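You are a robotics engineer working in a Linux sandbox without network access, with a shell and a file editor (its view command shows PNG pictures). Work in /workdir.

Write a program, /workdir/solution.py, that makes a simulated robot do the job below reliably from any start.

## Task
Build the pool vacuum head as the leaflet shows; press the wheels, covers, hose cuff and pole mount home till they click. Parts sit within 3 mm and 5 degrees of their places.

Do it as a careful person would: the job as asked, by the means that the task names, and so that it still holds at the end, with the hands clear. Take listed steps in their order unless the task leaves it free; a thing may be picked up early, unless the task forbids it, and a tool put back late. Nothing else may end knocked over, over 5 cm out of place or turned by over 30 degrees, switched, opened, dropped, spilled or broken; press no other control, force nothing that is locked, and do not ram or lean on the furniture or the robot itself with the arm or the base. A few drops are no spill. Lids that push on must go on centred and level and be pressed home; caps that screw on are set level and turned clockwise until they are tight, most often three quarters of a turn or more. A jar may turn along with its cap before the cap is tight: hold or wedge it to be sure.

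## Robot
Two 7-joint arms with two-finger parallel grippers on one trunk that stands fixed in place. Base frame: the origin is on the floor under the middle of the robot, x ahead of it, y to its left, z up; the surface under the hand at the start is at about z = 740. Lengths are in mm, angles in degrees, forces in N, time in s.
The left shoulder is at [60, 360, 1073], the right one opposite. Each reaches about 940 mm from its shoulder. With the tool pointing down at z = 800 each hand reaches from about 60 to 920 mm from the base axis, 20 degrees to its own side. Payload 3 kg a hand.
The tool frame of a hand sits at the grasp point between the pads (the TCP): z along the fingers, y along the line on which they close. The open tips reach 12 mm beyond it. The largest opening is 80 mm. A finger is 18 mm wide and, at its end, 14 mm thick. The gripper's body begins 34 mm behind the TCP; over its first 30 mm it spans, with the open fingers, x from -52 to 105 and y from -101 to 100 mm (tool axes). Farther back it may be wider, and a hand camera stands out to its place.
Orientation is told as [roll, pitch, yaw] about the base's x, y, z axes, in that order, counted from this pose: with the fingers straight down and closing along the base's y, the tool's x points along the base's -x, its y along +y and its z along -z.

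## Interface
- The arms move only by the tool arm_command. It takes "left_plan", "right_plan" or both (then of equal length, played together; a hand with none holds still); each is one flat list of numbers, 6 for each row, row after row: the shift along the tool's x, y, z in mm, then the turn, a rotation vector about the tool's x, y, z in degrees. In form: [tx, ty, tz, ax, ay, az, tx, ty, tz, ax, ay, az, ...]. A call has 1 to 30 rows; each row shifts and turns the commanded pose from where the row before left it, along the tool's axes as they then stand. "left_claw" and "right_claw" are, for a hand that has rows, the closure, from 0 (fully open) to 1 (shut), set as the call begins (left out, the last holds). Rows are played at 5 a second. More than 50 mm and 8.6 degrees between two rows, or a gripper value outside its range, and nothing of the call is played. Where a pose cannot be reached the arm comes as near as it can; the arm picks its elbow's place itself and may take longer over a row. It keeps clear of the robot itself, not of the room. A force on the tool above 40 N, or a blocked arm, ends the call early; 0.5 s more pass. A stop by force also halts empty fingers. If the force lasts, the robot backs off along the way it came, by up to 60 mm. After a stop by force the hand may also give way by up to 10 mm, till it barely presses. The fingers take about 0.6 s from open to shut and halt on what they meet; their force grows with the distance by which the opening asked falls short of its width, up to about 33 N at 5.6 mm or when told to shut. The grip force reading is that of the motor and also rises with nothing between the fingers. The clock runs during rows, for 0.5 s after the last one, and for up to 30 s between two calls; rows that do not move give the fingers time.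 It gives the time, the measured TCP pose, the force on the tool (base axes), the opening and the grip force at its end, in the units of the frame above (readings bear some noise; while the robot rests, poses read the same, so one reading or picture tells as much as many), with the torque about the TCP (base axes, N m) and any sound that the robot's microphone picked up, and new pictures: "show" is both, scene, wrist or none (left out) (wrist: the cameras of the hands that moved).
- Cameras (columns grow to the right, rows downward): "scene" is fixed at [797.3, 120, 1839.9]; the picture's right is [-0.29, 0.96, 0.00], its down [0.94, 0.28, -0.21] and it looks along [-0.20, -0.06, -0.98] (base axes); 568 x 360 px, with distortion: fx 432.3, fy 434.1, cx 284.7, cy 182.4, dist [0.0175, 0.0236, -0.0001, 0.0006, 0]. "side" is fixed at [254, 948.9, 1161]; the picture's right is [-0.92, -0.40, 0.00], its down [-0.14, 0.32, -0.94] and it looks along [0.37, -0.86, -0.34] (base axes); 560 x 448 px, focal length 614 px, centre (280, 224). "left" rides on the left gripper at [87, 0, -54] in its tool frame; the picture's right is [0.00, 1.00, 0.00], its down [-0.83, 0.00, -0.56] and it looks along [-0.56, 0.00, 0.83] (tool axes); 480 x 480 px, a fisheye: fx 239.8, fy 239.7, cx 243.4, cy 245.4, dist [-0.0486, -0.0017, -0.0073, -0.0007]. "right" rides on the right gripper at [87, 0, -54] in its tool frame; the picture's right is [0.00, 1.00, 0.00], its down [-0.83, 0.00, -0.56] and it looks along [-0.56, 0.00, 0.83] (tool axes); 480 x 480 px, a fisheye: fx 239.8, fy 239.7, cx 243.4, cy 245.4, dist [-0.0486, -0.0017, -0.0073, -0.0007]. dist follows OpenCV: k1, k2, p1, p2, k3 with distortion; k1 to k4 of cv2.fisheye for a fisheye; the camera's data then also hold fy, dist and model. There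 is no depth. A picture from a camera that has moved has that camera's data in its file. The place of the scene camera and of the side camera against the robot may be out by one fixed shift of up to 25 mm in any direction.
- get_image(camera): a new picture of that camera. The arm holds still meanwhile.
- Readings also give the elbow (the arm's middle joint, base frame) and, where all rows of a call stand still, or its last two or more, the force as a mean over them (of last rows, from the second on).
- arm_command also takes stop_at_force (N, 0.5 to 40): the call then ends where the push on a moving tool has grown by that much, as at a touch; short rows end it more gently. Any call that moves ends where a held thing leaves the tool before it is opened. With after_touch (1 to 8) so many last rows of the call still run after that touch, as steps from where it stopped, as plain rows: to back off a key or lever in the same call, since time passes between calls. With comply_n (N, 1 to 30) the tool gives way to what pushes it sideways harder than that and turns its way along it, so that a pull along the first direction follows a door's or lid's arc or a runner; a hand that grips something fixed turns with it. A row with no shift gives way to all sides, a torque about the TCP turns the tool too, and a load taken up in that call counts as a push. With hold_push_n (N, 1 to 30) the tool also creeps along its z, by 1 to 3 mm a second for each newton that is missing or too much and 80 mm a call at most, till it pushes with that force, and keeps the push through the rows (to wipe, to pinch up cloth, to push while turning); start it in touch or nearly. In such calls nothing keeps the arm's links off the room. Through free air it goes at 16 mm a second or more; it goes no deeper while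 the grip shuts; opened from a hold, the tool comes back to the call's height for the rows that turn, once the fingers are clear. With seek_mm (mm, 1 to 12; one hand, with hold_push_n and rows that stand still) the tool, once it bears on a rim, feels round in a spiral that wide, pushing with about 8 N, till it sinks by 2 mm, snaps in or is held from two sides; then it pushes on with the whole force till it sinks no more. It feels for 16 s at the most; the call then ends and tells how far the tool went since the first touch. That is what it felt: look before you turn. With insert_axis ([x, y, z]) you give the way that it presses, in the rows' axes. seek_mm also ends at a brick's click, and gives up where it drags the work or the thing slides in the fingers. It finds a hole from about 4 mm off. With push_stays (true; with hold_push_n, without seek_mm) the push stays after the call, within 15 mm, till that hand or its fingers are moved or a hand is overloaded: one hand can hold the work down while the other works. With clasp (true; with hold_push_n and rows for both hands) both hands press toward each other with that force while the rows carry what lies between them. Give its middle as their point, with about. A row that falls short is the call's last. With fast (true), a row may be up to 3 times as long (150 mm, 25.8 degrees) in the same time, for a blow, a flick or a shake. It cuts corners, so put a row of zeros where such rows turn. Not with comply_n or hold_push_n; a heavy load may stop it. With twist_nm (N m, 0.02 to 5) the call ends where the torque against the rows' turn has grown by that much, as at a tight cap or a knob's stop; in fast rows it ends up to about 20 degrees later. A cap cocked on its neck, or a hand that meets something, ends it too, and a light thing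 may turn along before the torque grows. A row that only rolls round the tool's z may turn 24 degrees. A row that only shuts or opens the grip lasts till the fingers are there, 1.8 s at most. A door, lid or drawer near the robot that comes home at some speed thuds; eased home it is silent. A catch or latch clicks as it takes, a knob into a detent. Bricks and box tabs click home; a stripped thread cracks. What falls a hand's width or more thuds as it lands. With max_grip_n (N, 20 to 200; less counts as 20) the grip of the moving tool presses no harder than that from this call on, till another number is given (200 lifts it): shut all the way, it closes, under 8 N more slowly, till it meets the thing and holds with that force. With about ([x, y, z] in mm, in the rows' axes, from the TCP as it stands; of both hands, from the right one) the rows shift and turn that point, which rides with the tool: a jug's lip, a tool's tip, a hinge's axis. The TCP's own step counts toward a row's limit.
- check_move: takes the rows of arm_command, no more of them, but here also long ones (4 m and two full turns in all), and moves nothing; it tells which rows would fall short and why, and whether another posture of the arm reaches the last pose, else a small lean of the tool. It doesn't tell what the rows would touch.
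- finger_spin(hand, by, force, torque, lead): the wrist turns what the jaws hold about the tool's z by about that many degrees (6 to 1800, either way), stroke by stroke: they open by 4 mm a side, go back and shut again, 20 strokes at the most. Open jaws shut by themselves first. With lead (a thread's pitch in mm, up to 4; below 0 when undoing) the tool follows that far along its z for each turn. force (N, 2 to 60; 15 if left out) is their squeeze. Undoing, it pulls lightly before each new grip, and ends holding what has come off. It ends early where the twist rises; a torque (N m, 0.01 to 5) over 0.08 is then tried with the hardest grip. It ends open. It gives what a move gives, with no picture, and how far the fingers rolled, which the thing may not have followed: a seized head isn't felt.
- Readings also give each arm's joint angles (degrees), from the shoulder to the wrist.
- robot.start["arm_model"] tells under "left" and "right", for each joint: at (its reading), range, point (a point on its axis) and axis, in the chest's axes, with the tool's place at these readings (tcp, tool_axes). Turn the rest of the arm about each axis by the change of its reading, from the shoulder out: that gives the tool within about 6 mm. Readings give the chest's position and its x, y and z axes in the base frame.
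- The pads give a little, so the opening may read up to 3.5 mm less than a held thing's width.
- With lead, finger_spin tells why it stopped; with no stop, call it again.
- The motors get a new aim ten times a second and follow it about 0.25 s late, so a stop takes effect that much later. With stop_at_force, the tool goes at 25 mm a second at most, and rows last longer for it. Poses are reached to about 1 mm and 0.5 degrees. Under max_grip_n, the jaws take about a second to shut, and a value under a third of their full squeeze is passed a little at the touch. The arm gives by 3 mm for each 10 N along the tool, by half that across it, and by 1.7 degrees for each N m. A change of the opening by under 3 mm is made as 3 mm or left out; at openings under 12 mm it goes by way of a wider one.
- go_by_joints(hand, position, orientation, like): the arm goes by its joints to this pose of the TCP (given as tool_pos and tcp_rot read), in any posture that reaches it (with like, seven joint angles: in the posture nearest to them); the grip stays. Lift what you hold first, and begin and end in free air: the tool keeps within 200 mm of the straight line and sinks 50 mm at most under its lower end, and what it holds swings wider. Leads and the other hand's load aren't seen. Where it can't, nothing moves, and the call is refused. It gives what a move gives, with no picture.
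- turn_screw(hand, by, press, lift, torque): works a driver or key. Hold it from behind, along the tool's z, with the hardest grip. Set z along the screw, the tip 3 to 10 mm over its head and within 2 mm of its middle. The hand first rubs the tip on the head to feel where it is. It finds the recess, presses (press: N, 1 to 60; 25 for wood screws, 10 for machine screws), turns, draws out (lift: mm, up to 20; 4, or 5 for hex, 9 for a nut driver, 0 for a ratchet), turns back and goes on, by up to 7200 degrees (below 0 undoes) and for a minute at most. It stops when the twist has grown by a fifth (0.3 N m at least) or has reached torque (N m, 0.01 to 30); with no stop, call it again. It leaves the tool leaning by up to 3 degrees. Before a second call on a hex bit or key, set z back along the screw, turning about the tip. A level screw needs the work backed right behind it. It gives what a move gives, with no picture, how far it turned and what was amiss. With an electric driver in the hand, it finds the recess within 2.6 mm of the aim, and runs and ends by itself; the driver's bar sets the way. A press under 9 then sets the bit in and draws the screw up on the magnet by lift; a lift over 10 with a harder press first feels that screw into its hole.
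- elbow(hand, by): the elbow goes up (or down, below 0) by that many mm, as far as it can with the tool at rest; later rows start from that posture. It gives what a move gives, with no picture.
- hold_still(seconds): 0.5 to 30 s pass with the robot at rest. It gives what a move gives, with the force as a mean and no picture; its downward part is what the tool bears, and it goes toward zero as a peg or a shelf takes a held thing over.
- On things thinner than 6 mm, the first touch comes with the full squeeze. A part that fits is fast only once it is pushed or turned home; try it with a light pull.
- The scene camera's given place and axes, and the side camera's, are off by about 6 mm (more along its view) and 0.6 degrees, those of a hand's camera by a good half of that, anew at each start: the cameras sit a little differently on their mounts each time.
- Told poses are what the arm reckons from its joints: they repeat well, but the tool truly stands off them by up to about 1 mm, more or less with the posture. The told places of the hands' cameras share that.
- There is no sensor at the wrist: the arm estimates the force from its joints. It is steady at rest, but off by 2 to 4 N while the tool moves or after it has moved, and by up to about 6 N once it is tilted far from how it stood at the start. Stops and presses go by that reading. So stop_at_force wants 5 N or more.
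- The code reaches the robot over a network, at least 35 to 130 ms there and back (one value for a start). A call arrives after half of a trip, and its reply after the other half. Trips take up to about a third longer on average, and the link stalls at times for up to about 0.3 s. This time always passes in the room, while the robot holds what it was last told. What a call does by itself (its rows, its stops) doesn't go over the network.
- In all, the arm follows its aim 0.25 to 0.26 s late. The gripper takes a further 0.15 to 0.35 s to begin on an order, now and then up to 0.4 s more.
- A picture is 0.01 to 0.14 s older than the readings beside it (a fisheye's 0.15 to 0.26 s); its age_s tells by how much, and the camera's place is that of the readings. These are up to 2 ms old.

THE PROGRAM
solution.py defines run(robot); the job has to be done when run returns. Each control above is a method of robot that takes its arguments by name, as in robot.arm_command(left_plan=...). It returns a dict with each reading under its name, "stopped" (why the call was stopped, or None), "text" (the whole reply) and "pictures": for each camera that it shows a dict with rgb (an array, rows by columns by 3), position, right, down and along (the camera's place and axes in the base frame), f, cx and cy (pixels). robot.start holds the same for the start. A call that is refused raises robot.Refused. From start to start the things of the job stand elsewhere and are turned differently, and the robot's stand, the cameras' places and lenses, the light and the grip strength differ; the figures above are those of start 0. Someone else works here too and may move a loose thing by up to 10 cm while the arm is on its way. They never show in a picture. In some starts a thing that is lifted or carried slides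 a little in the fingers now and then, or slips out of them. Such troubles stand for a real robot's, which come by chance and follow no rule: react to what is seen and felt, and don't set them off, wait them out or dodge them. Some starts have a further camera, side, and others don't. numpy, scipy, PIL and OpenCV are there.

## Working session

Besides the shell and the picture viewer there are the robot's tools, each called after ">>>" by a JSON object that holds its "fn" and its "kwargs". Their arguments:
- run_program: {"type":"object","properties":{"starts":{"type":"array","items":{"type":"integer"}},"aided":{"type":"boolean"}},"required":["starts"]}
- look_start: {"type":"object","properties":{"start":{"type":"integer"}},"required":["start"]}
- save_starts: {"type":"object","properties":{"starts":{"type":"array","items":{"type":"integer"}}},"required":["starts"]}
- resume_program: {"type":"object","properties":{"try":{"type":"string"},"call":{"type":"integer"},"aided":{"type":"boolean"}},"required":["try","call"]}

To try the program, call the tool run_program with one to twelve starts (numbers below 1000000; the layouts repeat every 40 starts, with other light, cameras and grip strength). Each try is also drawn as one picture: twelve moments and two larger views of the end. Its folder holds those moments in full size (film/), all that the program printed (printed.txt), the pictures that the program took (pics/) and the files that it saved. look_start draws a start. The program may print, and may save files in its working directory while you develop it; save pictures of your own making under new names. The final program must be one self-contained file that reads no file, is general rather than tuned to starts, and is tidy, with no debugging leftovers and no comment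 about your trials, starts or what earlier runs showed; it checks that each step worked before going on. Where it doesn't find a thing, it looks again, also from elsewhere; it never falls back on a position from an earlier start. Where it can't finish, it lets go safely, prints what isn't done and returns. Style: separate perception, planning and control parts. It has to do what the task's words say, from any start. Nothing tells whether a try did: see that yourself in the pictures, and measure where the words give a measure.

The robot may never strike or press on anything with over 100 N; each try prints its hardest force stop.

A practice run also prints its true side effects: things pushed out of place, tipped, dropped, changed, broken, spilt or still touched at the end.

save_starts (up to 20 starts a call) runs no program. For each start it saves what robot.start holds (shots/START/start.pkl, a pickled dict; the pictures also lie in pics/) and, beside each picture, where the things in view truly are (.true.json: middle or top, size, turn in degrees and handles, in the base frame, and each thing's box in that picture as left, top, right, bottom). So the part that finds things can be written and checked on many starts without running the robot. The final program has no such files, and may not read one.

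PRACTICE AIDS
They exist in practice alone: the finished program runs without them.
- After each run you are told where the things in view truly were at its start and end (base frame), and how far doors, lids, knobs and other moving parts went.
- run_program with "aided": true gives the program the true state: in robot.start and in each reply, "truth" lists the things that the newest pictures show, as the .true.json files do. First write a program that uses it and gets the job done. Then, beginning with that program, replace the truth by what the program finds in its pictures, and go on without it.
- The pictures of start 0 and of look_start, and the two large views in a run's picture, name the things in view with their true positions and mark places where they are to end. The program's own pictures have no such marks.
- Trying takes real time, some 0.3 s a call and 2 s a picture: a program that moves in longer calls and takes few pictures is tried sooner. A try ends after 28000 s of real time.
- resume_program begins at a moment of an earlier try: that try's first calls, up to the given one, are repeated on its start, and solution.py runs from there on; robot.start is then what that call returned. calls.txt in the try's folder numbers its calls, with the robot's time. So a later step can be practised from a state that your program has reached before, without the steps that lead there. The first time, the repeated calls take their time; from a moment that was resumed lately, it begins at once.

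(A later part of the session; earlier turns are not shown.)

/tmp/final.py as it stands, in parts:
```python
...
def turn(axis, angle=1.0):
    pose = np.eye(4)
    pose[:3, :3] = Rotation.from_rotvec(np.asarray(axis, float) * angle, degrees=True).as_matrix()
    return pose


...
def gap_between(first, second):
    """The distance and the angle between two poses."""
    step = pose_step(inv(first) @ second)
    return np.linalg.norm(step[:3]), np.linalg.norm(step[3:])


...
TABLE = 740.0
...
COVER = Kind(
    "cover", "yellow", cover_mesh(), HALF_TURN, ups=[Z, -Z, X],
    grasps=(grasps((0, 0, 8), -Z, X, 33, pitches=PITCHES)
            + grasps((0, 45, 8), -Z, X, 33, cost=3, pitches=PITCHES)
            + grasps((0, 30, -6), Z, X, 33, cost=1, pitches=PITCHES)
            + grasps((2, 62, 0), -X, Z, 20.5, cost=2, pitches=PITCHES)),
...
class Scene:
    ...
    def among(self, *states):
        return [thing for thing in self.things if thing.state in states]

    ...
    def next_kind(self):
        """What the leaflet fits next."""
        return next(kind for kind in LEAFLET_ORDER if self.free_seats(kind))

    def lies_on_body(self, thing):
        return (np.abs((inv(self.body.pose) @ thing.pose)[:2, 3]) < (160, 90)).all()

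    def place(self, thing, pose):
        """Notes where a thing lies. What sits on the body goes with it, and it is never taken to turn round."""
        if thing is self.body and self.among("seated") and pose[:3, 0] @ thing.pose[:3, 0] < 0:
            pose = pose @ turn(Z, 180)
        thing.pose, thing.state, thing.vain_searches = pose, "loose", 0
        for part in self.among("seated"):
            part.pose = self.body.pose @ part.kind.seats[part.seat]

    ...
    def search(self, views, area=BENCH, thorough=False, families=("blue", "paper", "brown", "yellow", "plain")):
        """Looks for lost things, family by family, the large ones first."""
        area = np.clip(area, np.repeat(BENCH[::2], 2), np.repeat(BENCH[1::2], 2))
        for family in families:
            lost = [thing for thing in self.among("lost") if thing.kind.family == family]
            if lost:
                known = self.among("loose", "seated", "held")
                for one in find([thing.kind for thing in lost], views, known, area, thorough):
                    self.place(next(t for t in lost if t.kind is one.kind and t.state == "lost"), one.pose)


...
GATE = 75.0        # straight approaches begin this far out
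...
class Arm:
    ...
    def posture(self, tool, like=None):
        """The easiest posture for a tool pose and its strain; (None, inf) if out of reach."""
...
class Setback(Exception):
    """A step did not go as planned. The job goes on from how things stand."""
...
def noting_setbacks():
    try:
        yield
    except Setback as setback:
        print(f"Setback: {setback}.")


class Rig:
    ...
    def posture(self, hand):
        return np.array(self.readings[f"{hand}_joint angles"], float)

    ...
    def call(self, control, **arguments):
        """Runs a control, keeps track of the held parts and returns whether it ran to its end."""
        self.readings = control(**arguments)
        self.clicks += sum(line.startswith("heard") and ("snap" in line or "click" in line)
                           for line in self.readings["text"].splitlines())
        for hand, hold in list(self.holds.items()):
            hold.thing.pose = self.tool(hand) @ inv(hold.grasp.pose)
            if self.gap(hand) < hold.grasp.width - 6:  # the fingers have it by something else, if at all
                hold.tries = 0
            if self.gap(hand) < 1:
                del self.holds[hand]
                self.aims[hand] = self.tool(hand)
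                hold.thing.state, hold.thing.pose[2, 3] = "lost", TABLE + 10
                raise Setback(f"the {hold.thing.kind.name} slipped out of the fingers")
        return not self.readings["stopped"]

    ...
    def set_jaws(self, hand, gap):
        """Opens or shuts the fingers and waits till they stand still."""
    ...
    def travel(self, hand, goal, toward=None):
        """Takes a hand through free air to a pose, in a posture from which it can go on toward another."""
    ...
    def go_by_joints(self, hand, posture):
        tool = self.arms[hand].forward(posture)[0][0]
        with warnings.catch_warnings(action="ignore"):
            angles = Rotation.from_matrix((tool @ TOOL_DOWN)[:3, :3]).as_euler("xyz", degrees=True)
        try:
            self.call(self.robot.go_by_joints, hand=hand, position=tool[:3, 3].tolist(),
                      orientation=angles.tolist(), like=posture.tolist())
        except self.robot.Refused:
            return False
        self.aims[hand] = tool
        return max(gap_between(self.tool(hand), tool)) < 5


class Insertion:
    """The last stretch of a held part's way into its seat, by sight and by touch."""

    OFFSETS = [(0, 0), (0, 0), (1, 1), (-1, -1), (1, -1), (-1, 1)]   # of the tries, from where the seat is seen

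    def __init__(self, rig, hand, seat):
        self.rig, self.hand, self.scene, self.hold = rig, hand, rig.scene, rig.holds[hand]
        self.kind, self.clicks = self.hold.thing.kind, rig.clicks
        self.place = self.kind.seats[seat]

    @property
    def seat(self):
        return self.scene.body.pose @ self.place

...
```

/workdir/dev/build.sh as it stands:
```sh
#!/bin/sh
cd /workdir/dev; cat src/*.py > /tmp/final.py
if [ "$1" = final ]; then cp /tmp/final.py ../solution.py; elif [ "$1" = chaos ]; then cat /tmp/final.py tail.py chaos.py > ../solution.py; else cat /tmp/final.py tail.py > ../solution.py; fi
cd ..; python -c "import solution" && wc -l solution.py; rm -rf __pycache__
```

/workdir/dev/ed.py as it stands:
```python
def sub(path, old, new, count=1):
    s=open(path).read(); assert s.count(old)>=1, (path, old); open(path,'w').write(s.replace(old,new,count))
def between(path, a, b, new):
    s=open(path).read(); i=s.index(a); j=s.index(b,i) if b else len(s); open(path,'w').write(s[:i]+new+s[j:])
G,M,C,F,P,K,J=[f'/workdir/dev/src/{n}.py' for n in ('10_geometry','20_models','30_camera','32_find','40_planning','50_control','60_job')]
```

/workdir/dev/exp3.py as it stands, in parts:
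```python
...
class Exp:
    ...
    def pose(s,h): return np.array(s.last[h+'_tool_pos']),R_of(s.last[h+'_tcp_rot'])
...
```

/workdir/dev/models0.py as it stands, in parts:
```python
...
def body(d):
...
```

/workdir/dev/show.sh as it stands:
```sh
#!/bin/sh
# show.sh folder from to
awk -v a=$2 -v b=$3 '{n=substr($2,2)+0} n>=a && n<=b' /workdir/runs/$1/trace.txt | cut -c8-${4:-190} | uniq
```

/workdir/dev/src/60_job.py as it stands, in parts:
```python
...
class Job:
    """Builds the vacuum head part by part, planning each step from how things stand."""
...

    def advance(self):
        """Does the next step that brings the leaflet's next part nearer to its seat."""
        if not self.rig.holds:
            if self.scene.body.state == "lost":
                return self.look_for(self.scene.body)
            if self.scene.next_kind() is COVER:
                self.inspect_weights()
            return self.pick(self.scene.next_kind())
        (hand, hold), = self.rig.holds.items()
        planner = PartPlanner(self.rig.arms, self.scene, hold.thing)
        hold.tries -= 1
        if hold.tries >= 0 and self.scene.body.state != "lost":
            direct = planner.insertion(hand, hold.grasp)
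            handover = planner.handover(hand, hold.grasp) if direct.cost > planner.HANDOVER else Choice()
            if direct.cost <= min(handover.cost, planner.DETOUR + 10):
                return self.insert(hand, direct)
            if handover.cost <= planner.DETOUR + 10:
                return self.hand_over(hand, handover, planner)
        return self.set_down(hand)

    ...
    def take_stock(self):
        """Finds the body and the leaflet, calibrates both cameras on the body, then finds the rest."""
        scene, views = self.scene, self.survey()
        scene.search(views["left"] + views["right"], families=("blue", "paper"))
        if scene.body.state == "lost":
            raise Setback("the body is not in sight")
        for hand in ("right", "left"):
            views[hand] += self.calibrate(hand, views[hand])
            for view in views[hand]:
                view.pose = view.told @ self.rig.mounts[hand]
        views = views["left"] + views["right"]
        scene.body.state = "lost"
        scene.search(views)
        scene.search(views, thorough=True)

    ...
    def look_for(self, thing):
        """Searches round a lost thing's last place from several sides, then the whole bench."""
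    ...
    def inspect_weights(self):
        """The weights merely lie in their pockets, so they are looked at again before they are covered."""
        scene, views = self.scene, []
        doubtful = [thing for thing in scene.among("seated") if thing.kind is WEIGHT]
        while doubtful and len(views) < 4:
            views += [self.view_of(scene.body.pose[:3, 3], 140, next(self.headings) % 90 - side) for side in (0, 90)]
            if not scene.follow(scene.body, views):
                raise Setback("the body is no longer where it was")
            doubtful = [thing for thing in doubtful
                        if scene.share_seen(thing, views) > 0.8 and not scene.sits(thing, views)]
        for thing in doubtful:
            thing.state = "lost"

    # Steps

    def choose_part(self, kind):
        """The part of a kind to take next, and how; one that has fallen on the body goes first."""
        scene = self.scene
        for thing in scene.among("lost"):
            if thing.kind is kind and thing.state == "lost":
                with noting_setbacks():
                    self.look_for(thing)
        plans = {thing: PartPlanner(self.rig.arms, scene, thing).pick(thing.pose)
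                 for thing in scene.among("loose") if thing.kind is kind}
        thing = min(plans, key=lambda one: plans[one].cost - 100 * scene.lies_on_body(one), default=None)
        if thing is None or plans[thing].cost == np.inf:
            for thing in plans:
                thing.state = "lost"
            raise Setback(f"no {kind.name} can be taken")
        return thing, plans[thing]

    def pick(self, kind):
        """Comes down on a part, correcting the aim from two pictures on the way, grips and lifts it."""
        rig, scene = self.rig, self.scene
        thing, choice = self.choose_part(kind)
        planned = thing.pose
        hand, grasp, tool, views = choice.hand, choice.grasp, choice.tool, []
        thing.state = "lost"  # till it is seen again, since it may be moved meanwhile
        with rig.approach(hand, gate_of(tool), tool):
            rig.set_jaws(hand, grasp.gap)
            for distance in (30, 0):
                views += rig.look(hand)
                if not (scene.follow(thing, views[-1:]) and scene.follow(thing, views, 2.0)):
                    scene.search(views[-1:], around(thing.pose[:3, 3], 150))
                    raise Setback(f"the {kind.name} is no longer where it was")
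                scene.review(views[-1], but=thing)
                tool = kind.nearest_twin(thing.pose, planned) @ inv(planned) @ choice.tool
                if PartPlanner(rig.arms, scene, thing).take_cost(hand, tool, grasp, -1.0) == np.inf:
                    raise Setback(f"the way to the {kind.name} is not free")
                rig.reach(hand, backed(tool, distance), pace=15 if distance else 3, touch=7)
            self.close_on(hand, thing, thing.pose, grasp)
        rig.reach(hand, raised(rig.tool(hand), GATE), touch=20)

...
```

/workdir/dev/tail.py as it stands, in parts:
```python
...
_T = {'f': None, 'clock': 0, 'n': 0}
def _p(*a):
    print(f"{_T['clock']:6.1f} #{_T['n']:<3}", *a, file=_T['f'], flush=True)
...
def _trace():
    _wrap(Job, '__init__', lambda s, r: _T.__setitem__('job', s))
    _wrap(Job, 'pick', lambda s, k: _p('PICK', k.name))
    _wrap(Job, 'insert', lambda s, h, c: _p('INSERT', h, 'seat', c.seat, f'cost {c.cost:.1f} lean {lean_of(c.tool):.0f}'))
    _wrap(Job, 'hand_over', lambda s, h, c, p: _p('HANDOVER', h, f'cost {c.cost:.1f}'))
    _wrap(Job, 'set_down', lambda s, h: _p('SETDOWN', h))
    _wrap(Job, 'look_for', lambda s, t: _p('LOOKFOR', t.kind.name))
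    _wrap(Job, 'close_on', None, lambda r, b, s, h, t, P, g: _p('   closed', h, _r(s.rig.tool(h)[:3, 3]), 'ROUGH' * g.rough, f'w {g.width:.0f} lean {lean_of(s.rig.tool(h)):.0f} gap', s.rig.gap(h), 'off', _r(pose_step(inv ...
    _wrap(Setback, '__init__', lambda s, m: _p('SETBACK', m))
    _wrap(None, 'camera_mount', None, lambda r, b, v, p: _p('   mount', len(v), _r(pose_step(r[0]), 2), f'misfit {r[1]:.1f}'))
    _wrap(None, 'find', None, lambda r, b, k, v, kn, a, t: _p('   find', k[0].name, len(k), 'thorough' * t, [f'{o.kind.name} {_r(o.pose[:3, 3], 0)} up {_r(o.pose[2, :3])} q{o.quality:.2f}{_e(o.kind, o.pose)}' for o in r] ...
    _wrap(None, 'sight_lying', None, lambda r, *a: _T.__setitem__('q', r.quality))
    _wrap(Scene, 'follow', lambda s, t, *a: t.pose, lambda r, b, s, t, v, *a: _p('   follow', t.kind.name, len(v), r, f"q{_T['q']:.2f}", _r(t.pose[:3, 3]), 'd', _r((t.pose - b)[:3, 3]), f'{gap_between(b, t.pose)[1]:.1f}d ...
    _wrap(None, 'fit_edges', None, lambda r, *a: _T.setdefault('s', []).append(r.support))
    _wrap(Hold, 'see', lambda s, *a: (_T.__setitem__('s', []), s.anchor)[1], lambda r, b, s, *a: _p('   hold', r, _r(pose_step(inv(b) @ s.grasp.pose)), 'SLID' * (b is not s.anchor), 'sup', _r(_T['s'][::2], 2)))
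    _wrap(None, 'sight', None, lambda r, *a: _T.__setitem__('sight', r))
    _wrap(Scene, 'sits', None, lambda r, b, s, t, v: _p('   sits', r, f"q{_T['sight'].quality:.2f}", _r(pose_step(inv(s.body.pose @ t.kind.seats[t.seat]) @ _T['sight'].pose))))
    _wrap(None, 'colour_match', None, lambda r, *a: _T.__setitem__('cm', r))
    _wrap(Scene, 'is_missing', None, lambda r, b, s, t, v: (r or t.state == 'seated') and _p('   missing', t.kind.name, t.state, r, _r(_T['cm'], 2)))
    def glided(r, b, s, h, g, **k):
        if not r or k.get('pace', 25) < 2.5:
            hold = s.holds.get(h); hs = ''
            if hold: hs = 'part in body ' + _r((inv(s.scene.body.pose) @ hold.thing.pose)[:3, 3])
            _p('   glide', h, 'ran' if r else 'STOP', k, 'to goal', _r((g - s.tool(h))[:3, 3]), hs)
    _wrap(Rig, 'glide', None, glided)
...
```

>>> {"fn": "run_program", "kwargs": {"starts": [108,111,110,102,106,109], "aided": true}}

```text
start 108: the program ran to its end; ended at 291 s after 135 calls; force stops 0; side effects: none; picture: runs/019_start108/film.png
truly, at the start (base frame, mm): vacuum head body middle [710.0, 0.0, 755.0], turned -90.0 degrees; ballast weight middle [570.0, -82.0, 748.0], turned -141.0 degrees; ballast weight middle [648.0, -243.0, 748.0], turned 170.0 degrees; ballast weight middle [728.0, -250.0, 748.0], turned -163.0 degrees; ballast weight middle [837.0, -128.0, 748.0], turned -147.0 degrees; wheel middle [467.0, 201.0, 754.0], turned -160.0 degrees; wheel middle [809.0, 198.0, 754.0], turned 52.0 degrees; wheel middle [643.0, 388.0, 754.0], turned 63.0 degrees; wheel middle [587.0, 97.0, 754.0], turned 42.0 degrees; weight cover middle [553.0, -364.0, 750.0], turned -74.0 degrees; weight cover middle [733.0, -474.0, 750.0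], turned 62.0 degrees; hose cuff middle [912.0, 312.0, 761.0], turned 38.0 degrees; pole mount middle [456.0, 95.0, 754.0], turned 102.0 degrees; wheel holder middle [690.0, 255.0, 758.0], turned -90.0 degrees
truly, at the end (base frame, mm): vacuum head body middle [710.0, -2.0, 755.0], turned -89.0 degrees; ballast weight middle [570.0, -82.0, 748.0], turned -141.0 degrees; ballast weight middle [648.0, -243.0, 748.0], turned 170.0 degrees; ballast weight middle [728.0, -250.0, 748.0], turned -163.0 degrees; ballast weight middle [837.0, -128.0, 748.0], turned -147.0 degrees; wheel middle [467.0, 201.0, 754.0], turned -160.0 degrees; wheel middle [809.0, 198.0, 754.0], turned 52.0 degrees; wheel middle [643.0, 388.0, 754.0], turned 63.0 degrees; wheel middle [587.0, 97.0, 754.0], turned 42.0 degrees; weight cover middle [711.0, -70.0, 763.0], turned -89.0 degrees; weight cover middle [710.0, 66.0, 763.0], turned -89.0 degrees; hose cuff middle [912.0, 312.0, 761.0], turned 38.0 degrees; pole mount middle [754.0, -1.0, 803.0], turned 91.0 degrees
Not fitted: 4 x wheel, 4 x weight, 1 x hose cuff.

start 111: the program ran to its end; ended at 312 s after 141 calls; force stops 0; side effects: none; picture: runs/019_start111/film.png
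truly, at the start (base frame, mm): vacuum head body middle [651.0, 90.0, 755.0], turned 84.0 degrees; ballast weight middle [484.0, -192.0, 748.0], turned -115.0 degrees; ballast weight middle [509.0, 124.0, 748.0], turned -87.0 degrees; ballast weight middle [804.0, -14.0, 748.0], turned -149.0 degrees; ballast weight middle [481.0, -68.0, 748.0], turned -106.0 degrees; wheel middle [819.0, 510.0, 754.0], turned 44.0 degrees; wheel middle [449.0, 374.0, 754.0], turned -72.0 degrees; wheel middle [745.0, 515.0, 754.0], turned 151.0 degrees; wheel middle [438.0, 290.0, 754.0], turned 179.0 degrees; weight cover middle [697.0, -182.0, 750.0], turned 64.0 degrees; weight cover middle [588.0, -309.0, 750.0], turned -137.0 degrees; hose cuff middle [813.0, 127.0, 761.0], turned 93.0 degrees; pole mount middle [618.0, 527.0, 754.0], turned 65.0 degrees; wheel holder middle [640.0, 405.0, 758.0], turned -90.0 degrees
truly, at the end (base frame, mm): vacuum head body middle [655.0, 94.0, 755.0], turned 84.0 degrees; ballast weight middle [484.0, -192.0, 748.0], turned -115.0 degrees; ballast weight middle [509.0, 124.0, 748.0], turned -87.0 degrees; ballast weight middle [804.0, -14.0, 748.0], turned -149.0 degrees; ballast weight middle [481.0, -68.0, 748.0], turned -106.0 degrees; wheel middle [819.0, 510.0, 754.0], turned 44.0 degrees; wheel middle [449.0, 374.0, 754.0], turned -72.0 degrees; wheel middle [745.0, 515.0, 754.0], turned 151.0 degrees; wheel middle [438.0, 290.0, 754.0], turned 179.0 degrees; weight cover middle [662.0, 161.0, 763.0], turned 84.0 degrees; weight cover middle [648.0, 26.0, 763.0], turned 84.0 degrees; hose cuff middle [813.0, 127.0, 761.0], turned 93.0 degrees; pole mount middle [611.0, 98.0, 803.0], turned -96.0 degrees; wheel holder middle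 [640.0, 405.0, 758.0], turned -90.0 degrees
Not fitted: 4 x wheel, 4 x weight, 1 x hose cuff.

start 110: the program ran to its end; ended at 277 s after 124 calls; force stops 0; side effects: none; picture: runs/019_start110/film.png
truly, at the start (base frame, mm): vacuum head body middle [637.0, -26.0, 755.0], turned -151.0 degrees; ballast weight middle [524.0, -201.0, 748.0], turned -85.0 degrees; ballast weight middle [711.0, -475.0, 748.0], turned -70.0 degrees; ballast weight middle [595.0, -225.0, 748.0], turned 154.0 degrees; ballast weight middle [691.0, -262.0, 748.0], turned 80.0 degrees; wheel middle [749.0, 193.0, 754.0], turned -157.0 degrees; wheel middle [499.0, 198.0, 754.0], turned 74.0 degrees; wheel middle [507.0, 315.0, 754.0], turned -1.0 degrees; wheel middle [759.0, 266.0, 754.0], turned 130.0 degrees; weight cover middle [592.0, -384.0, 750.0], turned 74.0 degrees; weight cover middle [799.0, -366.0, 750.0], turned -37.0 degrees; hose cuff middle [848.0, 328.0, 761.0], turned -73.0 degrees; pole mount middle [681.0, 369.0, 754.0], turned -79.0 degrees; wheel holder middle [640.0, 255.0, 758.0], turned -90.0 degrees
truly, at the end (base frame, mm): vacuum head body middle [633.0, -30.0, 755.0], turned -152.0 degrees; ballast weight middle [524.0, -201.0, 748.0], turned -85.0 degrees; ballast weight middle [711.0, -475.0, 748.0], turned -70.0 degrees; ballast weight middle [595.0, -225.0, 748.0], turned 154.0 degrees; ballast weight middle [691.0, -262.0, 748.0], turned 80.0 degrees; wheel middle [749.0, 193.0, 754.0], turned -157.0 degrees; wheel middle [499.0, 198.0, 754.0], turned 74.0 degrees; wheel middle [507.0, 315.0, 754.0], turned -1.0 degrees; wheel middle [759.0, 266.0, 754.0], turned 130.0 degrees; weight cover middle [692.0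, 3.0, 763.0], turned -152.0 degrees; weight cover middle [573.0, -62.0, 763.0], turned 28.0 degrees; hose cuff middle [848.0, 328.0, 761.0], turned -73.0 degrees; pole mount middle [653.0, -68.0, 803.0], turned -152.0 degrees
Not fitted: 4 x wheel, 4 x weight, 1 x hose cuff.

start 102: the program ran to its end; ended at 275 s after 123 calls; force stops 0; side effects: none; picture: runs/019_start102/film.png
truly, at the start (base frame, mm): vacuum head body middle [686.0, 15.0, 755.0], turned -97.0 degrees; ballast weight middle [642.0, -315.0, 748.0], turned 54.0 degrees; ballast weight middle [496.0, -137.0, 748.0], turned -96.0 degrees; ballast weight middle [542.0, -46.0, 748.0], turned 152.0 degrees; ballast weight middle [799.0, -224.0, 748.0], turned 166.0 degrees; wheel middle [665.0, 403.0, 754.0], turned 59.0 degrees; wheel middle [728.0, 282.0, 755.0], turned 4.0 degrees; wheel middle [500.0, 256.0, 754.0], turned -55.0 degrees; wheel middle [839.0, 396.0, 754.0], turned -21.0 degrees; weight cover middle [493.0, -279.0, 750.0], turned -49.0 degrees; weight cover middle [503.0, -440.0, 750.0], turned 151.0 degrees; hose cuff middle [467.0, 123.0, 761.0], turned 101.0 degrees; pole mount middle [758.0, 439.0, 754.0], turned 25.0 degrees; wheel holder middle [646.0, 262.0, 758.0], turned -95.0 degrees
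truly, at the end (base frame, mm): vacuum head body middle [685.0, 9.0, 755.0], turned -97.0 degrees; ballast weight middle [642.0, -315.0, 748.0], turned 54.0 degrees; ballast weight middle [496.0, -137.0, 748.0], turned -96.0 degrees; ballast weight middle [542.0, -46.0, 748.0], turned 152.0 degrees; ballast weight middle [799.0, -224.0, 748.0], turned 166.0 degrees; wheel middle [665.0, 403.0, 754.0], turned 59.0 degrees; wheel middle [728.0, 282.0, 755.0], turned 4.0 degrees; wheel middle [500.0, 256.0, 754.0], turned -55.0 degrees; wheel middle [839.0, 396.0, 754.0], turned -21.0 degrees; weight cover middle [677.0, -59.0, 763.0], turned -97.0 degrees; weight cover middle [693.0, 76.0, 763.0], turned 83.0 degrees; hose cuff middle [467.0, 123.0, 761.0], turned 101.0 degrees; pole mount middle [729.0, 3.0, 803.0], turned 83.0 degrees
Not fitted: 4 x wheel, 4 x weight, 1 x hose cuff.

start 106: the program ran to its end; ended at 271 s after 127 calls; force stops 0; side effects: none; picture: runs/019_start106/film.png
truly, at the start (base frame, mm): vacuum head body middle [591.0, 27.0, 755.0], turned -92.0 degrees; ballast weight middle [714.0, -60.0, 748.0], turned 32.0 degrees; ballast weight middle [442.0, 76.0, 748.0], turned 132.0 degrees; ballast weight middle [478.0, -220.0, 748.0], turned 118.0 degrees; ballast weight middle [658.0, -177.0, 748.0], turned -42.0 degrees; wheel middle [351.0, 193.0, 754.0], turned 88.0 degrees; wheel middle [404.0, 303.0, 754.0], turned -20.0 degrees; wheel middle [700.0, 381.0, 754.0], turned -24.0 degrees; wheel middle [804.0, 359.0, 754.0], turned 13.0 degrees; weight cover middle [599.0, -294.0, 750.0], turned -74.0 degrees; weight cover middle [732.0, -407.0, 750.0], turned -87.0 degrees; hose cuff middle [731.0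, 86.0, 761.0], turned -33.0 degrees; pole mount middle [594.0, 456.0, 754.0], turned -86.0 degrees; wheel holder middle [590.0, 305.0, 758.0], turned -90.0 degrees; leaflet middle [898.0, -35.0, 873.0], turned -86.0 degrees
truly, at the end (base frame, mm): vacuum head body middle [592.0, 29.0, 755.0], turned -92.0 degrees; ballast weight middle [714.0, -60.0, 748.0], turned 32.0 degrees; ballast weight middle [442.0, 76.0, 748.0], turned 132.0 degrees; ballast weight middle [478.0, -220.0, 748.0], turned 118.0 degrees; ballast weight middle [658.0, -177.0, 748.0], turned -42.0 degrees; wheel middle [351.0, 193.0, 754.0], turned 88.0 degrees; wheel middle [404.0, 303.0, 754.0], turned -20.0 degrees; wheel middle [700.0, 381.0, 754.0], turned -24.0 degrees; wheel middle [804.0, 359.0, 754.0], turned 13.0 degrees; weight cover middle [594.0, 97.0, 763.0], turned 88.0 degrees; weight cover middle [590.0, -39.0, 763.0], turned -92.0 degrees; hose cuff middle [731.0, 86.0, 761.0], turned -33.0 degrees; pole mount middle [636.0, 28.0, 803.0], turned -92.0 degrees; wheel holder middle [590.0, 305.0, 758.0], turned -90.0 degrees
Not fitted: 4 x wheel, 4 x weight, 1 x hose cuff.

start 109: the program ran to its end; ended at 275 s after 132 calls; force stops 0; side effects: none; picture: runs/019_start109/film.png
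truly, at the start (base frame, mm): vacuum head body middle [499.0, 117.0, 755.0], turned -15.0 degrees; ballast weight middle [544.0, -76.0, 748.0], turned 54.0 degrees; ballast weight middle [726.0, -348.0, 748.0], turned -159.0 degrees; ballast weight middle [718.0, 14.0, 748.0], turned -165.0 degrees; ballast weight middle [831.0, -213.0, 748.0], turned 48.0 degrees; wheel middle [607.0, 508.0, 754.0], turned -134.0 degrees; wheel middle [717.0, 129.0, 754.0], turned 140.0 degrees; wheel middle [375.0, 299.0, 754.0], turned 177.0 degrees; wheel middle [736.0, 376.0, 754.0], turned 166.0 degrees; weight cover middle [460.0, -268.0, 750.0], turned -33.0 degrees; weight cover middle [574.0, -247.0, 750.0], turned 14.0 degrees; hose cuff middle [742.0, 244.0, 761.0], turned -1.0 degrees; pole mount middle [910.0, 425.0, 754.0], turned 73.0 degrees; wheel holder middle [590.0, 355.0, 758.0], turned -90.0 degrees; leaflet middle [911.0, 85.0, 873.0], turned -97.0 degrees
truly, at the end (base frame, mm): vacuum head body middle [499.0, 118.0, 755.0], turned -15.0 degrees; ballast weight middle [544.0, -76.0, 748.0], turned 54.0 degrees; ballast weight middle [726.0, -348.0, 748.0], turned -159.0 degrees; ballast weight middle [718.0, 14.0, 748.0], turned -165.0 degrees; ballast weight middle [831.0, -213.0, 748.0], turned 48.0 degrees; wheel middle [607.0, 508.0, 754.0], turned -134.0 degrees; wheel middle [717.0, 129.0, 754.0], turned 140.0 degrees; wheel middle [375.0, 299.0, 754.0], turned 177.0 degrees; wheel middle [736.0, 376.0, 754.0], turned 166.0 degrees; weight cover middle [434.0, 136.0, 763.0], turned -16.0 degrees; weight cover middle [565.0, 100.0, 763.0], turned -15.0 degrees; hose cuff middle [742.0, 244.0, 761.0], turned -1.0 degrees; pole mount middle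 [511.0, 160.0, 803.0], turned 165.0 degrees; wheel holder middle [590.0, 355.0, 758.0], turned -90.0 degrees
Not fitted: 4 x wheel, 4 x weight, 1 x hose cuff.
```

```bash
cd /workdir/dev; for d in ../runs/019_start*; do echo == $d; grep -E "ERROR|glide|snap|SETBACK" $d/trace.txt | sed -E "s/.*ERROR/\nE/; s/.*glide [a-z]+ (ran|STOP).*body/ \1/; s/.*snap.*/ !/; s/.*SETBACK/ X/" | tr -d '\n' | sed 's/E /\nE /g'; echo; done
```

```text
== ../runs/019_start102

E [ 0.6 -1.2  0. ] STOP 71.6 1.0 28.9 ran 67.4 -3.6 29.1 ran 68.1 -3.0 27.8 ran 69.2 -1.5 25.0 ! STOP 68.5 -1.0 23.3
E [0.6 0.6 0.5] STOP -64.0 3.5 29.1 ran -67.9 -0.8 29.2 ran -68.1 -0.7 27.0 ran -67.3 0.7 25.6 ! STOP -68.0 1.0 23.4
E [ 0. -0.  0.] STOP 1.3 47.8 72.3 ran 5.0 51.5 73.0 ran 5.6 51.6 68.8 ran 0.2 44.1 66.6 ! STOP -0.6 45.9 63.6
== ../runs/019_start106

E [ 1.2 -0.6 -0.5] STOP 72.0 2.2 28.8 ran 68.3 -2.6 29.0 ran 68.5 -2.6 27.6 ran 69.0 -0.6 25.6 ! STOP 67.5 1.1 23.0
E [-1.2 -1.2  0.5] STOP -66.2 0.4 28.2 ran -69.8 -3.2 29.5 ran -69.8 -3.3 27.8 ran -68.4 -1.6 25.3 ! STOP -69.5 -0.8 23.3
E [-0.  0. -0.] STOP 1.6 47.6 72.3 ran 5.5 51.5 72.8 ran 5.7 51.3 69.0 ran 0.2 43.5 66.3 ! STOP -0.5 45.3 63.4
== ../runs/019_start108

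E [-1.2  0.6  0.5] STOP 69.6 3.1 28.8 ran 65.5 -1.7 28.6 ran 66.0 -0.7 26.5 ran 67.1 0.3 25.1 ! STOP 66.9 0.8 23.5
E [1.2 1.2 0.5] STOP -63.8 -0.7 28.3 ran -68.0 2.7 29.1 ran -67.9 2.8 28.8 ran -67.0 1.4 29.0 X the cover would not go in
E [-1.2 -1.2  0. ] STOP -65.6 -3.0 29.3 ran -70.2 1.0 29.1 ran -70.1 0.4 26.5 ran -69.5 -0.7 25.3 ! STOP -69.8 -0.7 23.3
E [-0.  0. -0.] STOP 0.7 40.1 72.5 ran 5.2 36.5 73.7 ran 5.1 36.4 68.3 ran -0.2 43.6 66.1 ! STOP -1.1 45.6 63.3
== ../runs/019_start109

E [-1.2  0.6 -0.5] STOP 70.2 -1.7 29.0 ran 65.9 2.1 29.0 ran 65.9 2.3 27.0 ran 66.7 0.6 25.1 ! STOP 67.0 0.9 22.9
E [ 1.2 -1.2  0. ] STOP -63.9 -3.4 28.8 ran -67.6 1.1 28.8 ran -67.9 0.4 26.8 ran -67.0 -0.4 26.1 ! STOP -67.0 -0.5 23.1
E [0. 0. 0.] STOP 2.1 40.4 72.4 ran 5.7 36.5 72.9 ran 5.9 36.5 68.6 ran 0.2 44.2 66.2 ! STOP 0.5 44.9 63.6
== ../runs/019_start110

E [-0.6 -0.6 -0.5] STOP 63.3 1.7 29.1 ran 67.9 -2.2 28.8 ran 68.0 -2.1 27.0 ran 67.2 -0.5 25.8 ! STOP 66.8 -1.0 23.3
E [-0.6  1.2  0. ] STOP -65.6 3.2 28.7 ran -69.1 -1.1 28.8 ran -68.7 -0.1 27.7 ran -67.9 0.8 25.1 ! STOP -69.4 0.8 22.9
E [ 0.  0. -0.] STOP 1.4 47.4 72.1 ran 6.2 51.6 72.4 ran 6.2 51.5 68.9 ran 0.5 44.1 65.7 ! STOP -1.3 43.8 63.0
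== ../runs/019_start111
 X the cover is no longer where it was
E [ 0.6  1.2 -0.5] STOP -70.2 -1.2 28.8 ran -65.9 2.8 29.4 ran -66.8 3.1 27.8 ran -67.6 1.1 25.6 ! STOP -66.9 0.7 23.3
E [ 1.2 -0.6  0.5] STOP 66.0 0.9 27.7 ran 70.0 -2.6 28.3 ran 70.2 -2.4 27.8 ran 70.2 -2.2 28.6 X the cover would not go in
E [-0.6 -1.2  0. ] STOP 64.8 1.0 29.0 ran 68.1 -2.9 28.5 ran 68.0 -2.8 27.5 ran 66.8 -1.7 25.2 ! STOP 68.3 -1.9 23.0
E [-0.  0. -0.] STOP -1.2 40.7 72.3 ran -5.9 36.6 72.7 ran -5.9 36.7 69.2 ran 0.3 44.2 65.9 ! STOP 0.9 43.3 63.4
```

```bash
cd /workdir/dev; for a in "7 539 560" "7 721 780" "5 695 745" "5 910 993" "20 819 900"; do set -- $a; echo "== $a"; ./show.sh 017_start$1 $2 $3 140 | grep -E "find cover.*\['|follow cover|SETBACK|STOP" | sed 's/SETBACK the //; s/ thorough//' | cut -c1-118| head -13; done
```

```text
== 7 539 560
#539 SETBACK CHAOS drop of cover
#547    find cover 1 ['cover 602 63 768 up -0.2 -0.0 1.0 q0.62 err 1 -0 2 tilt 168']
#547 SETBACK no weight can be taken
#551 SETBACK no weight can be taken
#555 SETBACK no weight can be taken
#559 SETBACK no weight can be taken
== 7 721 780
#721 SETBACK CHAOS drop of cover
#729    find cover 1 ['cover 564 82 781 up 0.0 0.0 1.0 q0.74 err -0 -1 2 tilt 178']
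#735 weight is no longer where it was
#743 way to the weight is not free
#753 fingers missed the weight
#760 weight is no longer where it was
#769 weight is no longer where it was
#779 weight is no longer where it was
== 5 695 745
#695 SETBACK CHAOS drop of cover
#703    find cover 1 ['cover 583 104 771 up -0.8 -0.0 0.6 q0.79 err 0 1 -1 tilt 51']
#712 fingers missed the weight
#719 weight is no longer where it was
#725 SETBACK no weight can be taken
#730 SETBACK no weight can be taken
#734 SETBACK no weight can be taken
#742 weight is no longer where it was
== 5 910 993
#910 SETBACK CHAOS drop of cover
#918    find cover 1 ['cover 603 61 779 up 0.2 0.0 1.0 q0.69 err 0 0 -0 tilt 170']
#926 way to the weight is not free
#932 way to the weight is not free
#933 SETBACK no weight can be taken
#947 fingers missed the weight
#951 weight is no longer where it was
#984 SETBACK a weight is nowhere to be seen
#984 SETBACK no weight can be taken
#992 way to the weight is not free
#993 SETBACK no weight can be taken
== 20 819 900
#819 SETBACK CHAOS drop of cover
#827    find cover 1 ['cover 606 265 775 up -0.1 -0.2 1.0 q0.68 err 0 0 1 tilt 12']
#886 SETBACK a weight is nowhere to be seen
#886 SETBACK no weight can be taken
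#894 weight is no longer where it was
```

```bash
cd /workdir/dev; python - <<'E'
from ed import *
between(J,'    def advance','        (hand, hold), =','''    def advance(self):
        """Does the next step that brings the leaflet's next part nearer to its seat."""
        if not self.rig.holds:
            return self.take_next()
''')
between(J,'    def choose_part','        plans = ','''    def take_next(self):
        """Picks up the leaflet's next part, once all of its kind are found and the body is ready for it."""
        scene = self.scene
        if scene.body.state == "lost":
            self.look_for(scene.body)
        kind = scene.next_kind()
        for thing in scene.among("lost"):
            if thing.kind is kind and thing.state == "lost":
                with noting_setbacks():
                    self.look_for(thing)
        hiding = kind is COVER and any(scene.lies_on_body(thing) for thing in scene.among("loose") if thing.kind is kind)
        if kind is COVER and not hiding:
            self.inspect_weights()
        hand = self.pick(*self.choose_part(kind))
        if hiding:  # it is laid aside, so that the weights can be seen first
            self.rig.holds[hand].tries = 0

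    def choose_part(self, kind):
        """The part of a kind to take next, and how; one that has fallen on the body goes first."""
        scene = self.scene
''')
sub(J,'''        for thing in doubtful:
            thing.state = "lost"
''','''        for thing in doubtful:
            thing.state = "lost"
        if doubtful:
            raise Setback("a weight is not in its pocket")
''')
sub(J,'''    def pick(self, kind):
''','''    def pick(self, thing, choice):
''')
sub(J,'''        rig, scene = self.rig, self.scene
        thing, choice = self.choose_part(kind)
        planned = thing.pose
''','''        rig, scene, kind, planned = self.rig, self.scene, thing.kind, thing.pose
''')
sub(J,'''        hand = self.pick(*self.choose_part(kind))
        if hiding:  # it is laid aside, so that the weights can be seen first
            self.rig.holds[hand].tries = 0
''','''        thing, choice = self.choose_part(kind)
        self.pick(thing, choice)
        if hiding:  # it is laid aside, so that the weights can be seen first
            self.rig.holds[choice.hand].tries = 0
''')
sub(F,'''                    self.place(next(t for t in lost if t.kind is one.kind and t.state == "lost"), one.pose)
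''','''                    self.place(self.claimant(one), one.pose)

    def claimant(self, sighting):
        """The lost thing that a sighting is taken for: of its kind, the one last seen nearest to it."""
        return min((thing for thing in self.among("lost") if thing.kind is sighting.kind),
                   key=lambda thing: np.inf if thing.pose is None else gap_between(thing.pose, sighting.pose)[0])
''')
sub(K,'''        self.readings = control(**arguments)
''','''        try:
            self.readings = control(**arguments)
        except self.robot.Refused:
            return False
''')
between(K,'''        try:
            self.call(self.robot.go_by_joints''','\n\nclass Insertion','''        self.call(self.robot.go_by_joints, hand=hand, position=tool[:3, 3].tolist(),
                  orientation=angles.tolist(), like=posture.tolist())
        arrived = max(gap_between(self.tool(hand), tool)) < 5
        self.aims[hand] = tool if arrived else self.tool(hand)
        return arrived
''')
sub('/workdir/dev/tail.py',"lambda s, k: _p('PICK', k.name)","lambda s, t, c: _p('PICK', t.kind.name, c.hand, f'cost {c.cost:.1f}')")
E
cat > chaos.py <<'E'

# ---- development stress test: lets parts fall on purpose ----
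_insert = Job.insert
_drops = {}
_MOST = {'wheel': 0, 'weight': 0, 'cover': 2, 'hose cuff': 2, 'pole mount': 2}
def _chaos_insert(s, hand, choice):
    rng = _T.setdefault('rng', np.random.default_rng(int(abs(s.scene.body.pose[0, 3]) * 1000)))
    thing = s.rig.holds[hand].thing
    if _drops.get(thing, 0) < _MOST[thing.kind.name]:
        _drops[thing] = _drops.get(thing, 0) + 1
        at = choice.tool[:3, 3] + [*rng.normal(0, 22, 2), GATE + rng.uniform(0, 30)]
        tool = turn(np.r_[rng.normal(0, 8, 2), rng.normal(0, 20)]) @ choice.tool; tool[:3, 3] = at
        s.rig.travel(hand, tool); s.rig.holds.pop(hand); s.rig.set_jaws(hand, min(80, choice.grasp.width + 25))
        thing.state, thing.pose[2, 3] = 'lost', TABLE + 10
        raise Setback('CHAOS drop of ' + thing.kind.name)
    return _insert(s, hand, choice)
Job.insert = _chaos_insert
E
./build.sh chaos
```

```text
2131 solution.py
```

>>> {"fn": "run_program", "kwargs": {"starts": [5,7,20,39,113,114], "aided": true}}

```text
start 5: the program ran to its end; ended at 1275 s after 584 calls; force stops 0; side effects: none; picture: runs/020_start5/film.png
truly, at the start (base frame, mm): vacuum head body middle [604.0, 12.0, 755.0], turned -90.0 degrees; ballast weight middle [648.0, -203.0, 748.0], turned -112.0 degrees; ballast weight middle [466.0, 50.0, 748.0], turned -149.0 degrees; ballast weight middle [770.0, -179.0, 748.0], turned -85.0 degrees; ballast weight middle [675.0, -516.0, 748.0], turned 149.0 degrees; wheel middle [410.0, 193.0, 754.0], turned 62.0 degrees; wheel middle [734.0, 245.0, 754.0], turned 171.0 degrees; wheel middle [749.0, 88.0, 754.0], turned -97.0 degrees; wheel middle [448.0, 268.0, 754.0], turned 33.0 degrees; weight cover middle [409.0, -260.0, 750.0], turned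 110.0 degrees; weight cover middle [774.0, -304.0, 750.0], turned -3.0 degrees; hose cuff middle [748.0, -73.0, 761.0], turned -126.0 degrees; pole mount middle [852.0, 342.0, 754.0], turned -54.0 degrees; wheel holder middle [590.0, 255.0, 758.0], turned -90.0 degrees; leaflet middle [931.0, -106.0, 873.0], turned -92.0 degrees
truly, at the end (base frame, mm): 
Not fitted: 2 x cover, 1 x hose cuff, 1 x pole mount.

start 7: the program ran to its end; ended at 1776 s after 811 calls; force stops 0; side effects: none; picture: runs/020_start7/film.png
truly, at the start (base frame, mm): vacuum head body middle [597.0, 14.0, 755.0], turned -87.0 degrees; ballast weight middle [381.0, -222.0, 748.0], turned -47.0 degrees; ballast weight middle [463.0, -14.0, 748.0], turned -155.0 degrees; ballast weight middle [753.0, 4.0, 748.0], turned 67.0 degrees; ballast weight middle [768.0, -138.0, 748.0], turned 66.0 degrees; wheel middle [747.0, 82.0, 754.0], turned -45.0 degrees; wheel middle [460.0, 369.0, 754.0], turned -163.0 degrees; wheel middle [742.0, 172.0, 754.0], turned -108.0 degrees; wheel middle [581.0, 443.0, 754.0], turned 117.0 degrees; weight cover middle [564.0, -240.0, 750.0], turned 66.0 degrees; weight cover middle [528.0, -338.0, 750.0], turned 73.0 degrees; hose cuff middle [444.0, 184.0, 761.0], turned 166.0 degrees; pole mount middle [823.0, 319.0, 754.0], turned -34.0 degrees; wheel holder middle [590.0, 305.0, 758.0], turned -90.0 degrees
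truly, at the end (base frame, mm): 
Not fitted: 1 x cover, 1 x hose cuff, 1 x pole mount.

start 20: the program ran to its end; ended at 2039 s after 873 calls; force stops 1, the hardest at 40 N; side effects: none; picture: runs/020_start20/film.png
truly, at the start (base frame, mm): vacuum head body middle [642.0, 176.0, 755.0], turned -90.0 degrees; ballast weight middle [711.0, -151.0, 748.0], turned 39.0 degrees; ballast weight middle [505.0, 21.0, 748.0], turned -106.0 degrees; ballast weight middle [702.0, -44.0, 748.0], turned -102.0 degrees; ballast weight middle [530.0, 172.0, 748.0], turned -9.0 degrees; wheel middle [701.0, 547.0, 754.0], turned -34.0 degrees; wheel middle [638.0, 375.0, 768.0], turned -176.0 degrees; wheel middle [513.0, 524.0, 754.0], turned 163.0 degrees; wheel middle [428.0, 252.0, 754.0], turned 30.0 degrees; weight cover middle [737.0, -231.0, 750.0], turned -86.0 degrees; weight cover middle [771.0, -353.0, 750.0], turned -76.0 degrees; hose cuff middle [775.0, 217.0, 761.0], turned -179.0 degrees; pole mount middle [826.0, 435.0, 754.0], turned -47.0 degrees; wheel holder middle [637.0, 411.0, 758.0], turned -89.0 degrees
truly, at the end (base frame, mm): vacuum head body middle [645.0, 199.0, 755.0], turned -90.0 degrees; ballast weight middle [612.0, 130.0, 761.0], turned -90.0 degrees; ballast weight middle [612.0, 267.0, 761.0], turned -91.0 degrees; ballast weight middle [679.0, 266.0, 761.0], turned -90.0 degrees; ballast weight middle [679.0, 130.0, 761.0], turned 90.0 degrees; wheel middle [600.0, 321.0, 763.0], turned 90.0 degrees; wheel middle [692.0, 321.0, 763.0], turned -90.0 degrees; wheel middle [691.0, 77.0, 763.0], turned -90.0 degrees; wheel middle [599.0, 77.0, 763.0], turned 90.0 degrees; weight cover middle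 [646.0, 267.0, 763.0], turned 90.0 degrees; weight cover middle [645.0, 131.0, 763.0], turned 90.0 degrees; hose cuff middle [619.0, 199.0, 783.0], turned -69.0 degrees; pole mount middle [689.0, 199.0, 803.0], turned -90.0 degrees; wheel holder middle [637.0, 411.0, 758.0], turned -89.0 degrees
The vacuum head is built.

start 39: the program ran to its end; ended at 1338 s after 600 calls; force stops 0; side effects: none; picture: runs/020_start39/film.png
truly, at the start (base frame, mm): vacuum head body middle [614.0, 3.0, 755.0], turned -89.0 degrees; ballast weight middle [635.0, -273.0, 748.0], turned 65.0 degrees; ballast weight middle [743.0, -150.0, 748.0], turned -163.0 degrees; ballast weight middle [694.0, -216.0, 748.0], turned 174.0 degrees; ballast weight middle [738.0, -32.0, 748.0], turned 24.0 degrees; wheel middle [487.0, 206.0, 754.0], turned 121.0 degrees; wheel middle [628.0, 254.0, 768.0], turned -59.0 degrees; wheel middle [451.0, 43.0, 754.0], turned -169.0 degrees; wheel middle [365.0, 235.0, 754.0], turned 15.0 degrees; weight cover middle [429.0, -110.0, 750.0], turned -173.0 degrees; weight cover middle [557.0, -437.0, 750.0], turned 49.0 degrees; hose cuff middle [789.0, 282.0, 761.0], turned 117.0 degrees; pole mount middle [572.0, 426.0, 754.0], turned 80.0 degrees; wheel holder middle [632.0, 239.0, 758.0], turned -85.0 degrees; leaflet middle [907.0, -150.0, 873.0], turned -87.0 degrees
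truly, at the end (base frame, mm): vacuum head body middle [614.0, 14.0, 755.0], turned -89.0 degrees; ballast weight middle [650.0, -53.0, 761.0], turned -88.0 degrees; ballast weight middle [647.0, 82.0, 761.0], turned -89.0 degrees; ballast weight middle [582.0, -55.0, 761.0], turned 91.0 degrees; ballast weight middle [579.0, 81.0, 761.0], turned 91.0 degrees; wheel middle [662.0, -107.0, 763.0], turned 91.0 degrees; wheel middle [658.0, 137.0, 763.0], turned -89.0 degrees; wheel middle [570.0, -109.0, 763.0], turned -89.0 degrees; wheel middle [566.0, 135.0, 763.0], turned -89.0 degrees; weight cover middle [400.0, -80.0, 750.0], turned -60.0 degrees; weight cover middle [400.0, 99.0, 756.0], turned 61.0 degrees; hose cuff middle [789.0, 282.0, 761.0], turned 117.0 degrees; pole mount middle [572.0, 426.0, 754.0], turned 80.0 degrees
Not fitted: 2 x cover, 1 x hose cuff, 1 x pole mount.

start 113: the program ran to its end; ended at 1253 s after 539 calls; force stops 0; side effects: none; picture: runs/020_start113/film.png
truly, at the start (base frame, mm): vacuum head body middle [663.0, 162.0, 755.0], turned 103.0 degrees; ballast weight middle [578.0, -78.0, 748.0], turned -117.0 degrees; ballast weight middle [799.0, -262.0, 748.0], turned -117.0 degrees; ballast weight middle [737.0, -196.0, 748.0], turned -143.0 degrees; ballast weight middle [441.0, -161.0, 748.0], turned -27.0 degrees; wheel middle [454.0, 262.0, 754.0], turned 165.0 degrees; wheel middle [590.0, 540.0, 754.0], turned 139.0 degrees; wheel middle [449.0, 159.0, 754.0], turned -96.0 degrees; wheel middle [447.0, 394.0, 754.0], turned 124.0 degrees; weight cover middle [566.0, -160.0, 750.0], turned -87.0 degrees; weight cover middle [543.0, -289.0, 750.0], turned 125.0 degrees; hose cuff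 middle [839.0, 374.0, 761.0], turned -38.0 degrees; pole mount middle [715.0, 466.0, 754.0], turned -155.0 degrees; wheel holder middle [590.0, 405.0, 758.0], turned -90.0 degrees
truly, at the end (base frame, mm): 
Not fitted: 1 x weight, 2 x cover, 1 x hose cuff, 1 x pole mount.

start 114: the program ran to its end; ended at 1285 s after 577 calls; force stops 0; side effects: none; picture: runs/020_start114/film.png
truly, at the start (base frame, mm): vacuum head body middle [610.0, -50.0, 755.0], turned -90.0 degrees; ballast weight middle [436.0, -396.0, 748.0], turned -144.0 degrees; ballast weight middle [429.0, -40.0, 748.0], turned 52.0 degrees; ballast weight middle [548.0, -264.0, 748.0], turned 22.0 degrees; ballast weight middle [730.0, 67.0, 748.0], turned -170.0 degrees; wheel middle [463.0, 103.0, 754.0], turned 49.0 degrees; wheel middle [747.0, 158.0, 754.0], turned -94.0 degrees; wheel middle [475.0, 229.0, 754.0], turned 171.0 degrees; wheel middle [786.0, 242.0, 754.0], turned -77.0 degrees; weight cover middle [663.0, -266.0, 750.0], turned -96.0 degrees; weight cover middle [714.0, -359.0, 750.0], turned 97.0 degrees; hose cuff middle [755.0, -54.0, 761.0], turned -66.0 degrees; pole mount middle [680.0, 364.0, 754.0], turned 138.0 degrees; wheel holder middle [590.0, 205.0, 758.0], turned -90.0 degrees
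truly, at the end (base frame, mm): vacuum head body middle [612.0, -38.0, 755.0], turned -90.0 degrees; ballast weight middle [578.0, 30.0, 761.0], turned -90.0 degrees; ballast weight middle [578.0, -106.0, 761.0], turned -89.0 degrees; ballast weight middle [646.0, -107.0, 761.0], turned 89.0 degrees; ballast weight middle [646.0, 30.0, 761.0], turned 90.0 degrees; wheel middle [566.0, 84.0, 763.0], turned -90.0 degrees; wheel middle [566.0, -160.0, 763.0], turned 90.0 degrees; wheel middle [658.0, 84.0, 763.0], turned 90.0 degrees; wheel middle [658.0, -160.0, 763.0], turned 90.0 degrees; weight cover middle [379.0, 160.0, 750.0], turned -120.0 degrees; weight cover middle [400.0, 0.0, 756.0], turned 120.0 degrees; hose cuff middle [755.0, -54.0, 761.0], turned -66.0 degrees; pole mount middle [680.0, 364.0, 754.0], turned 138.0 degrees
Not fitted: 2 x cover, 1 x hose cuff, 1 x pole mount.
```

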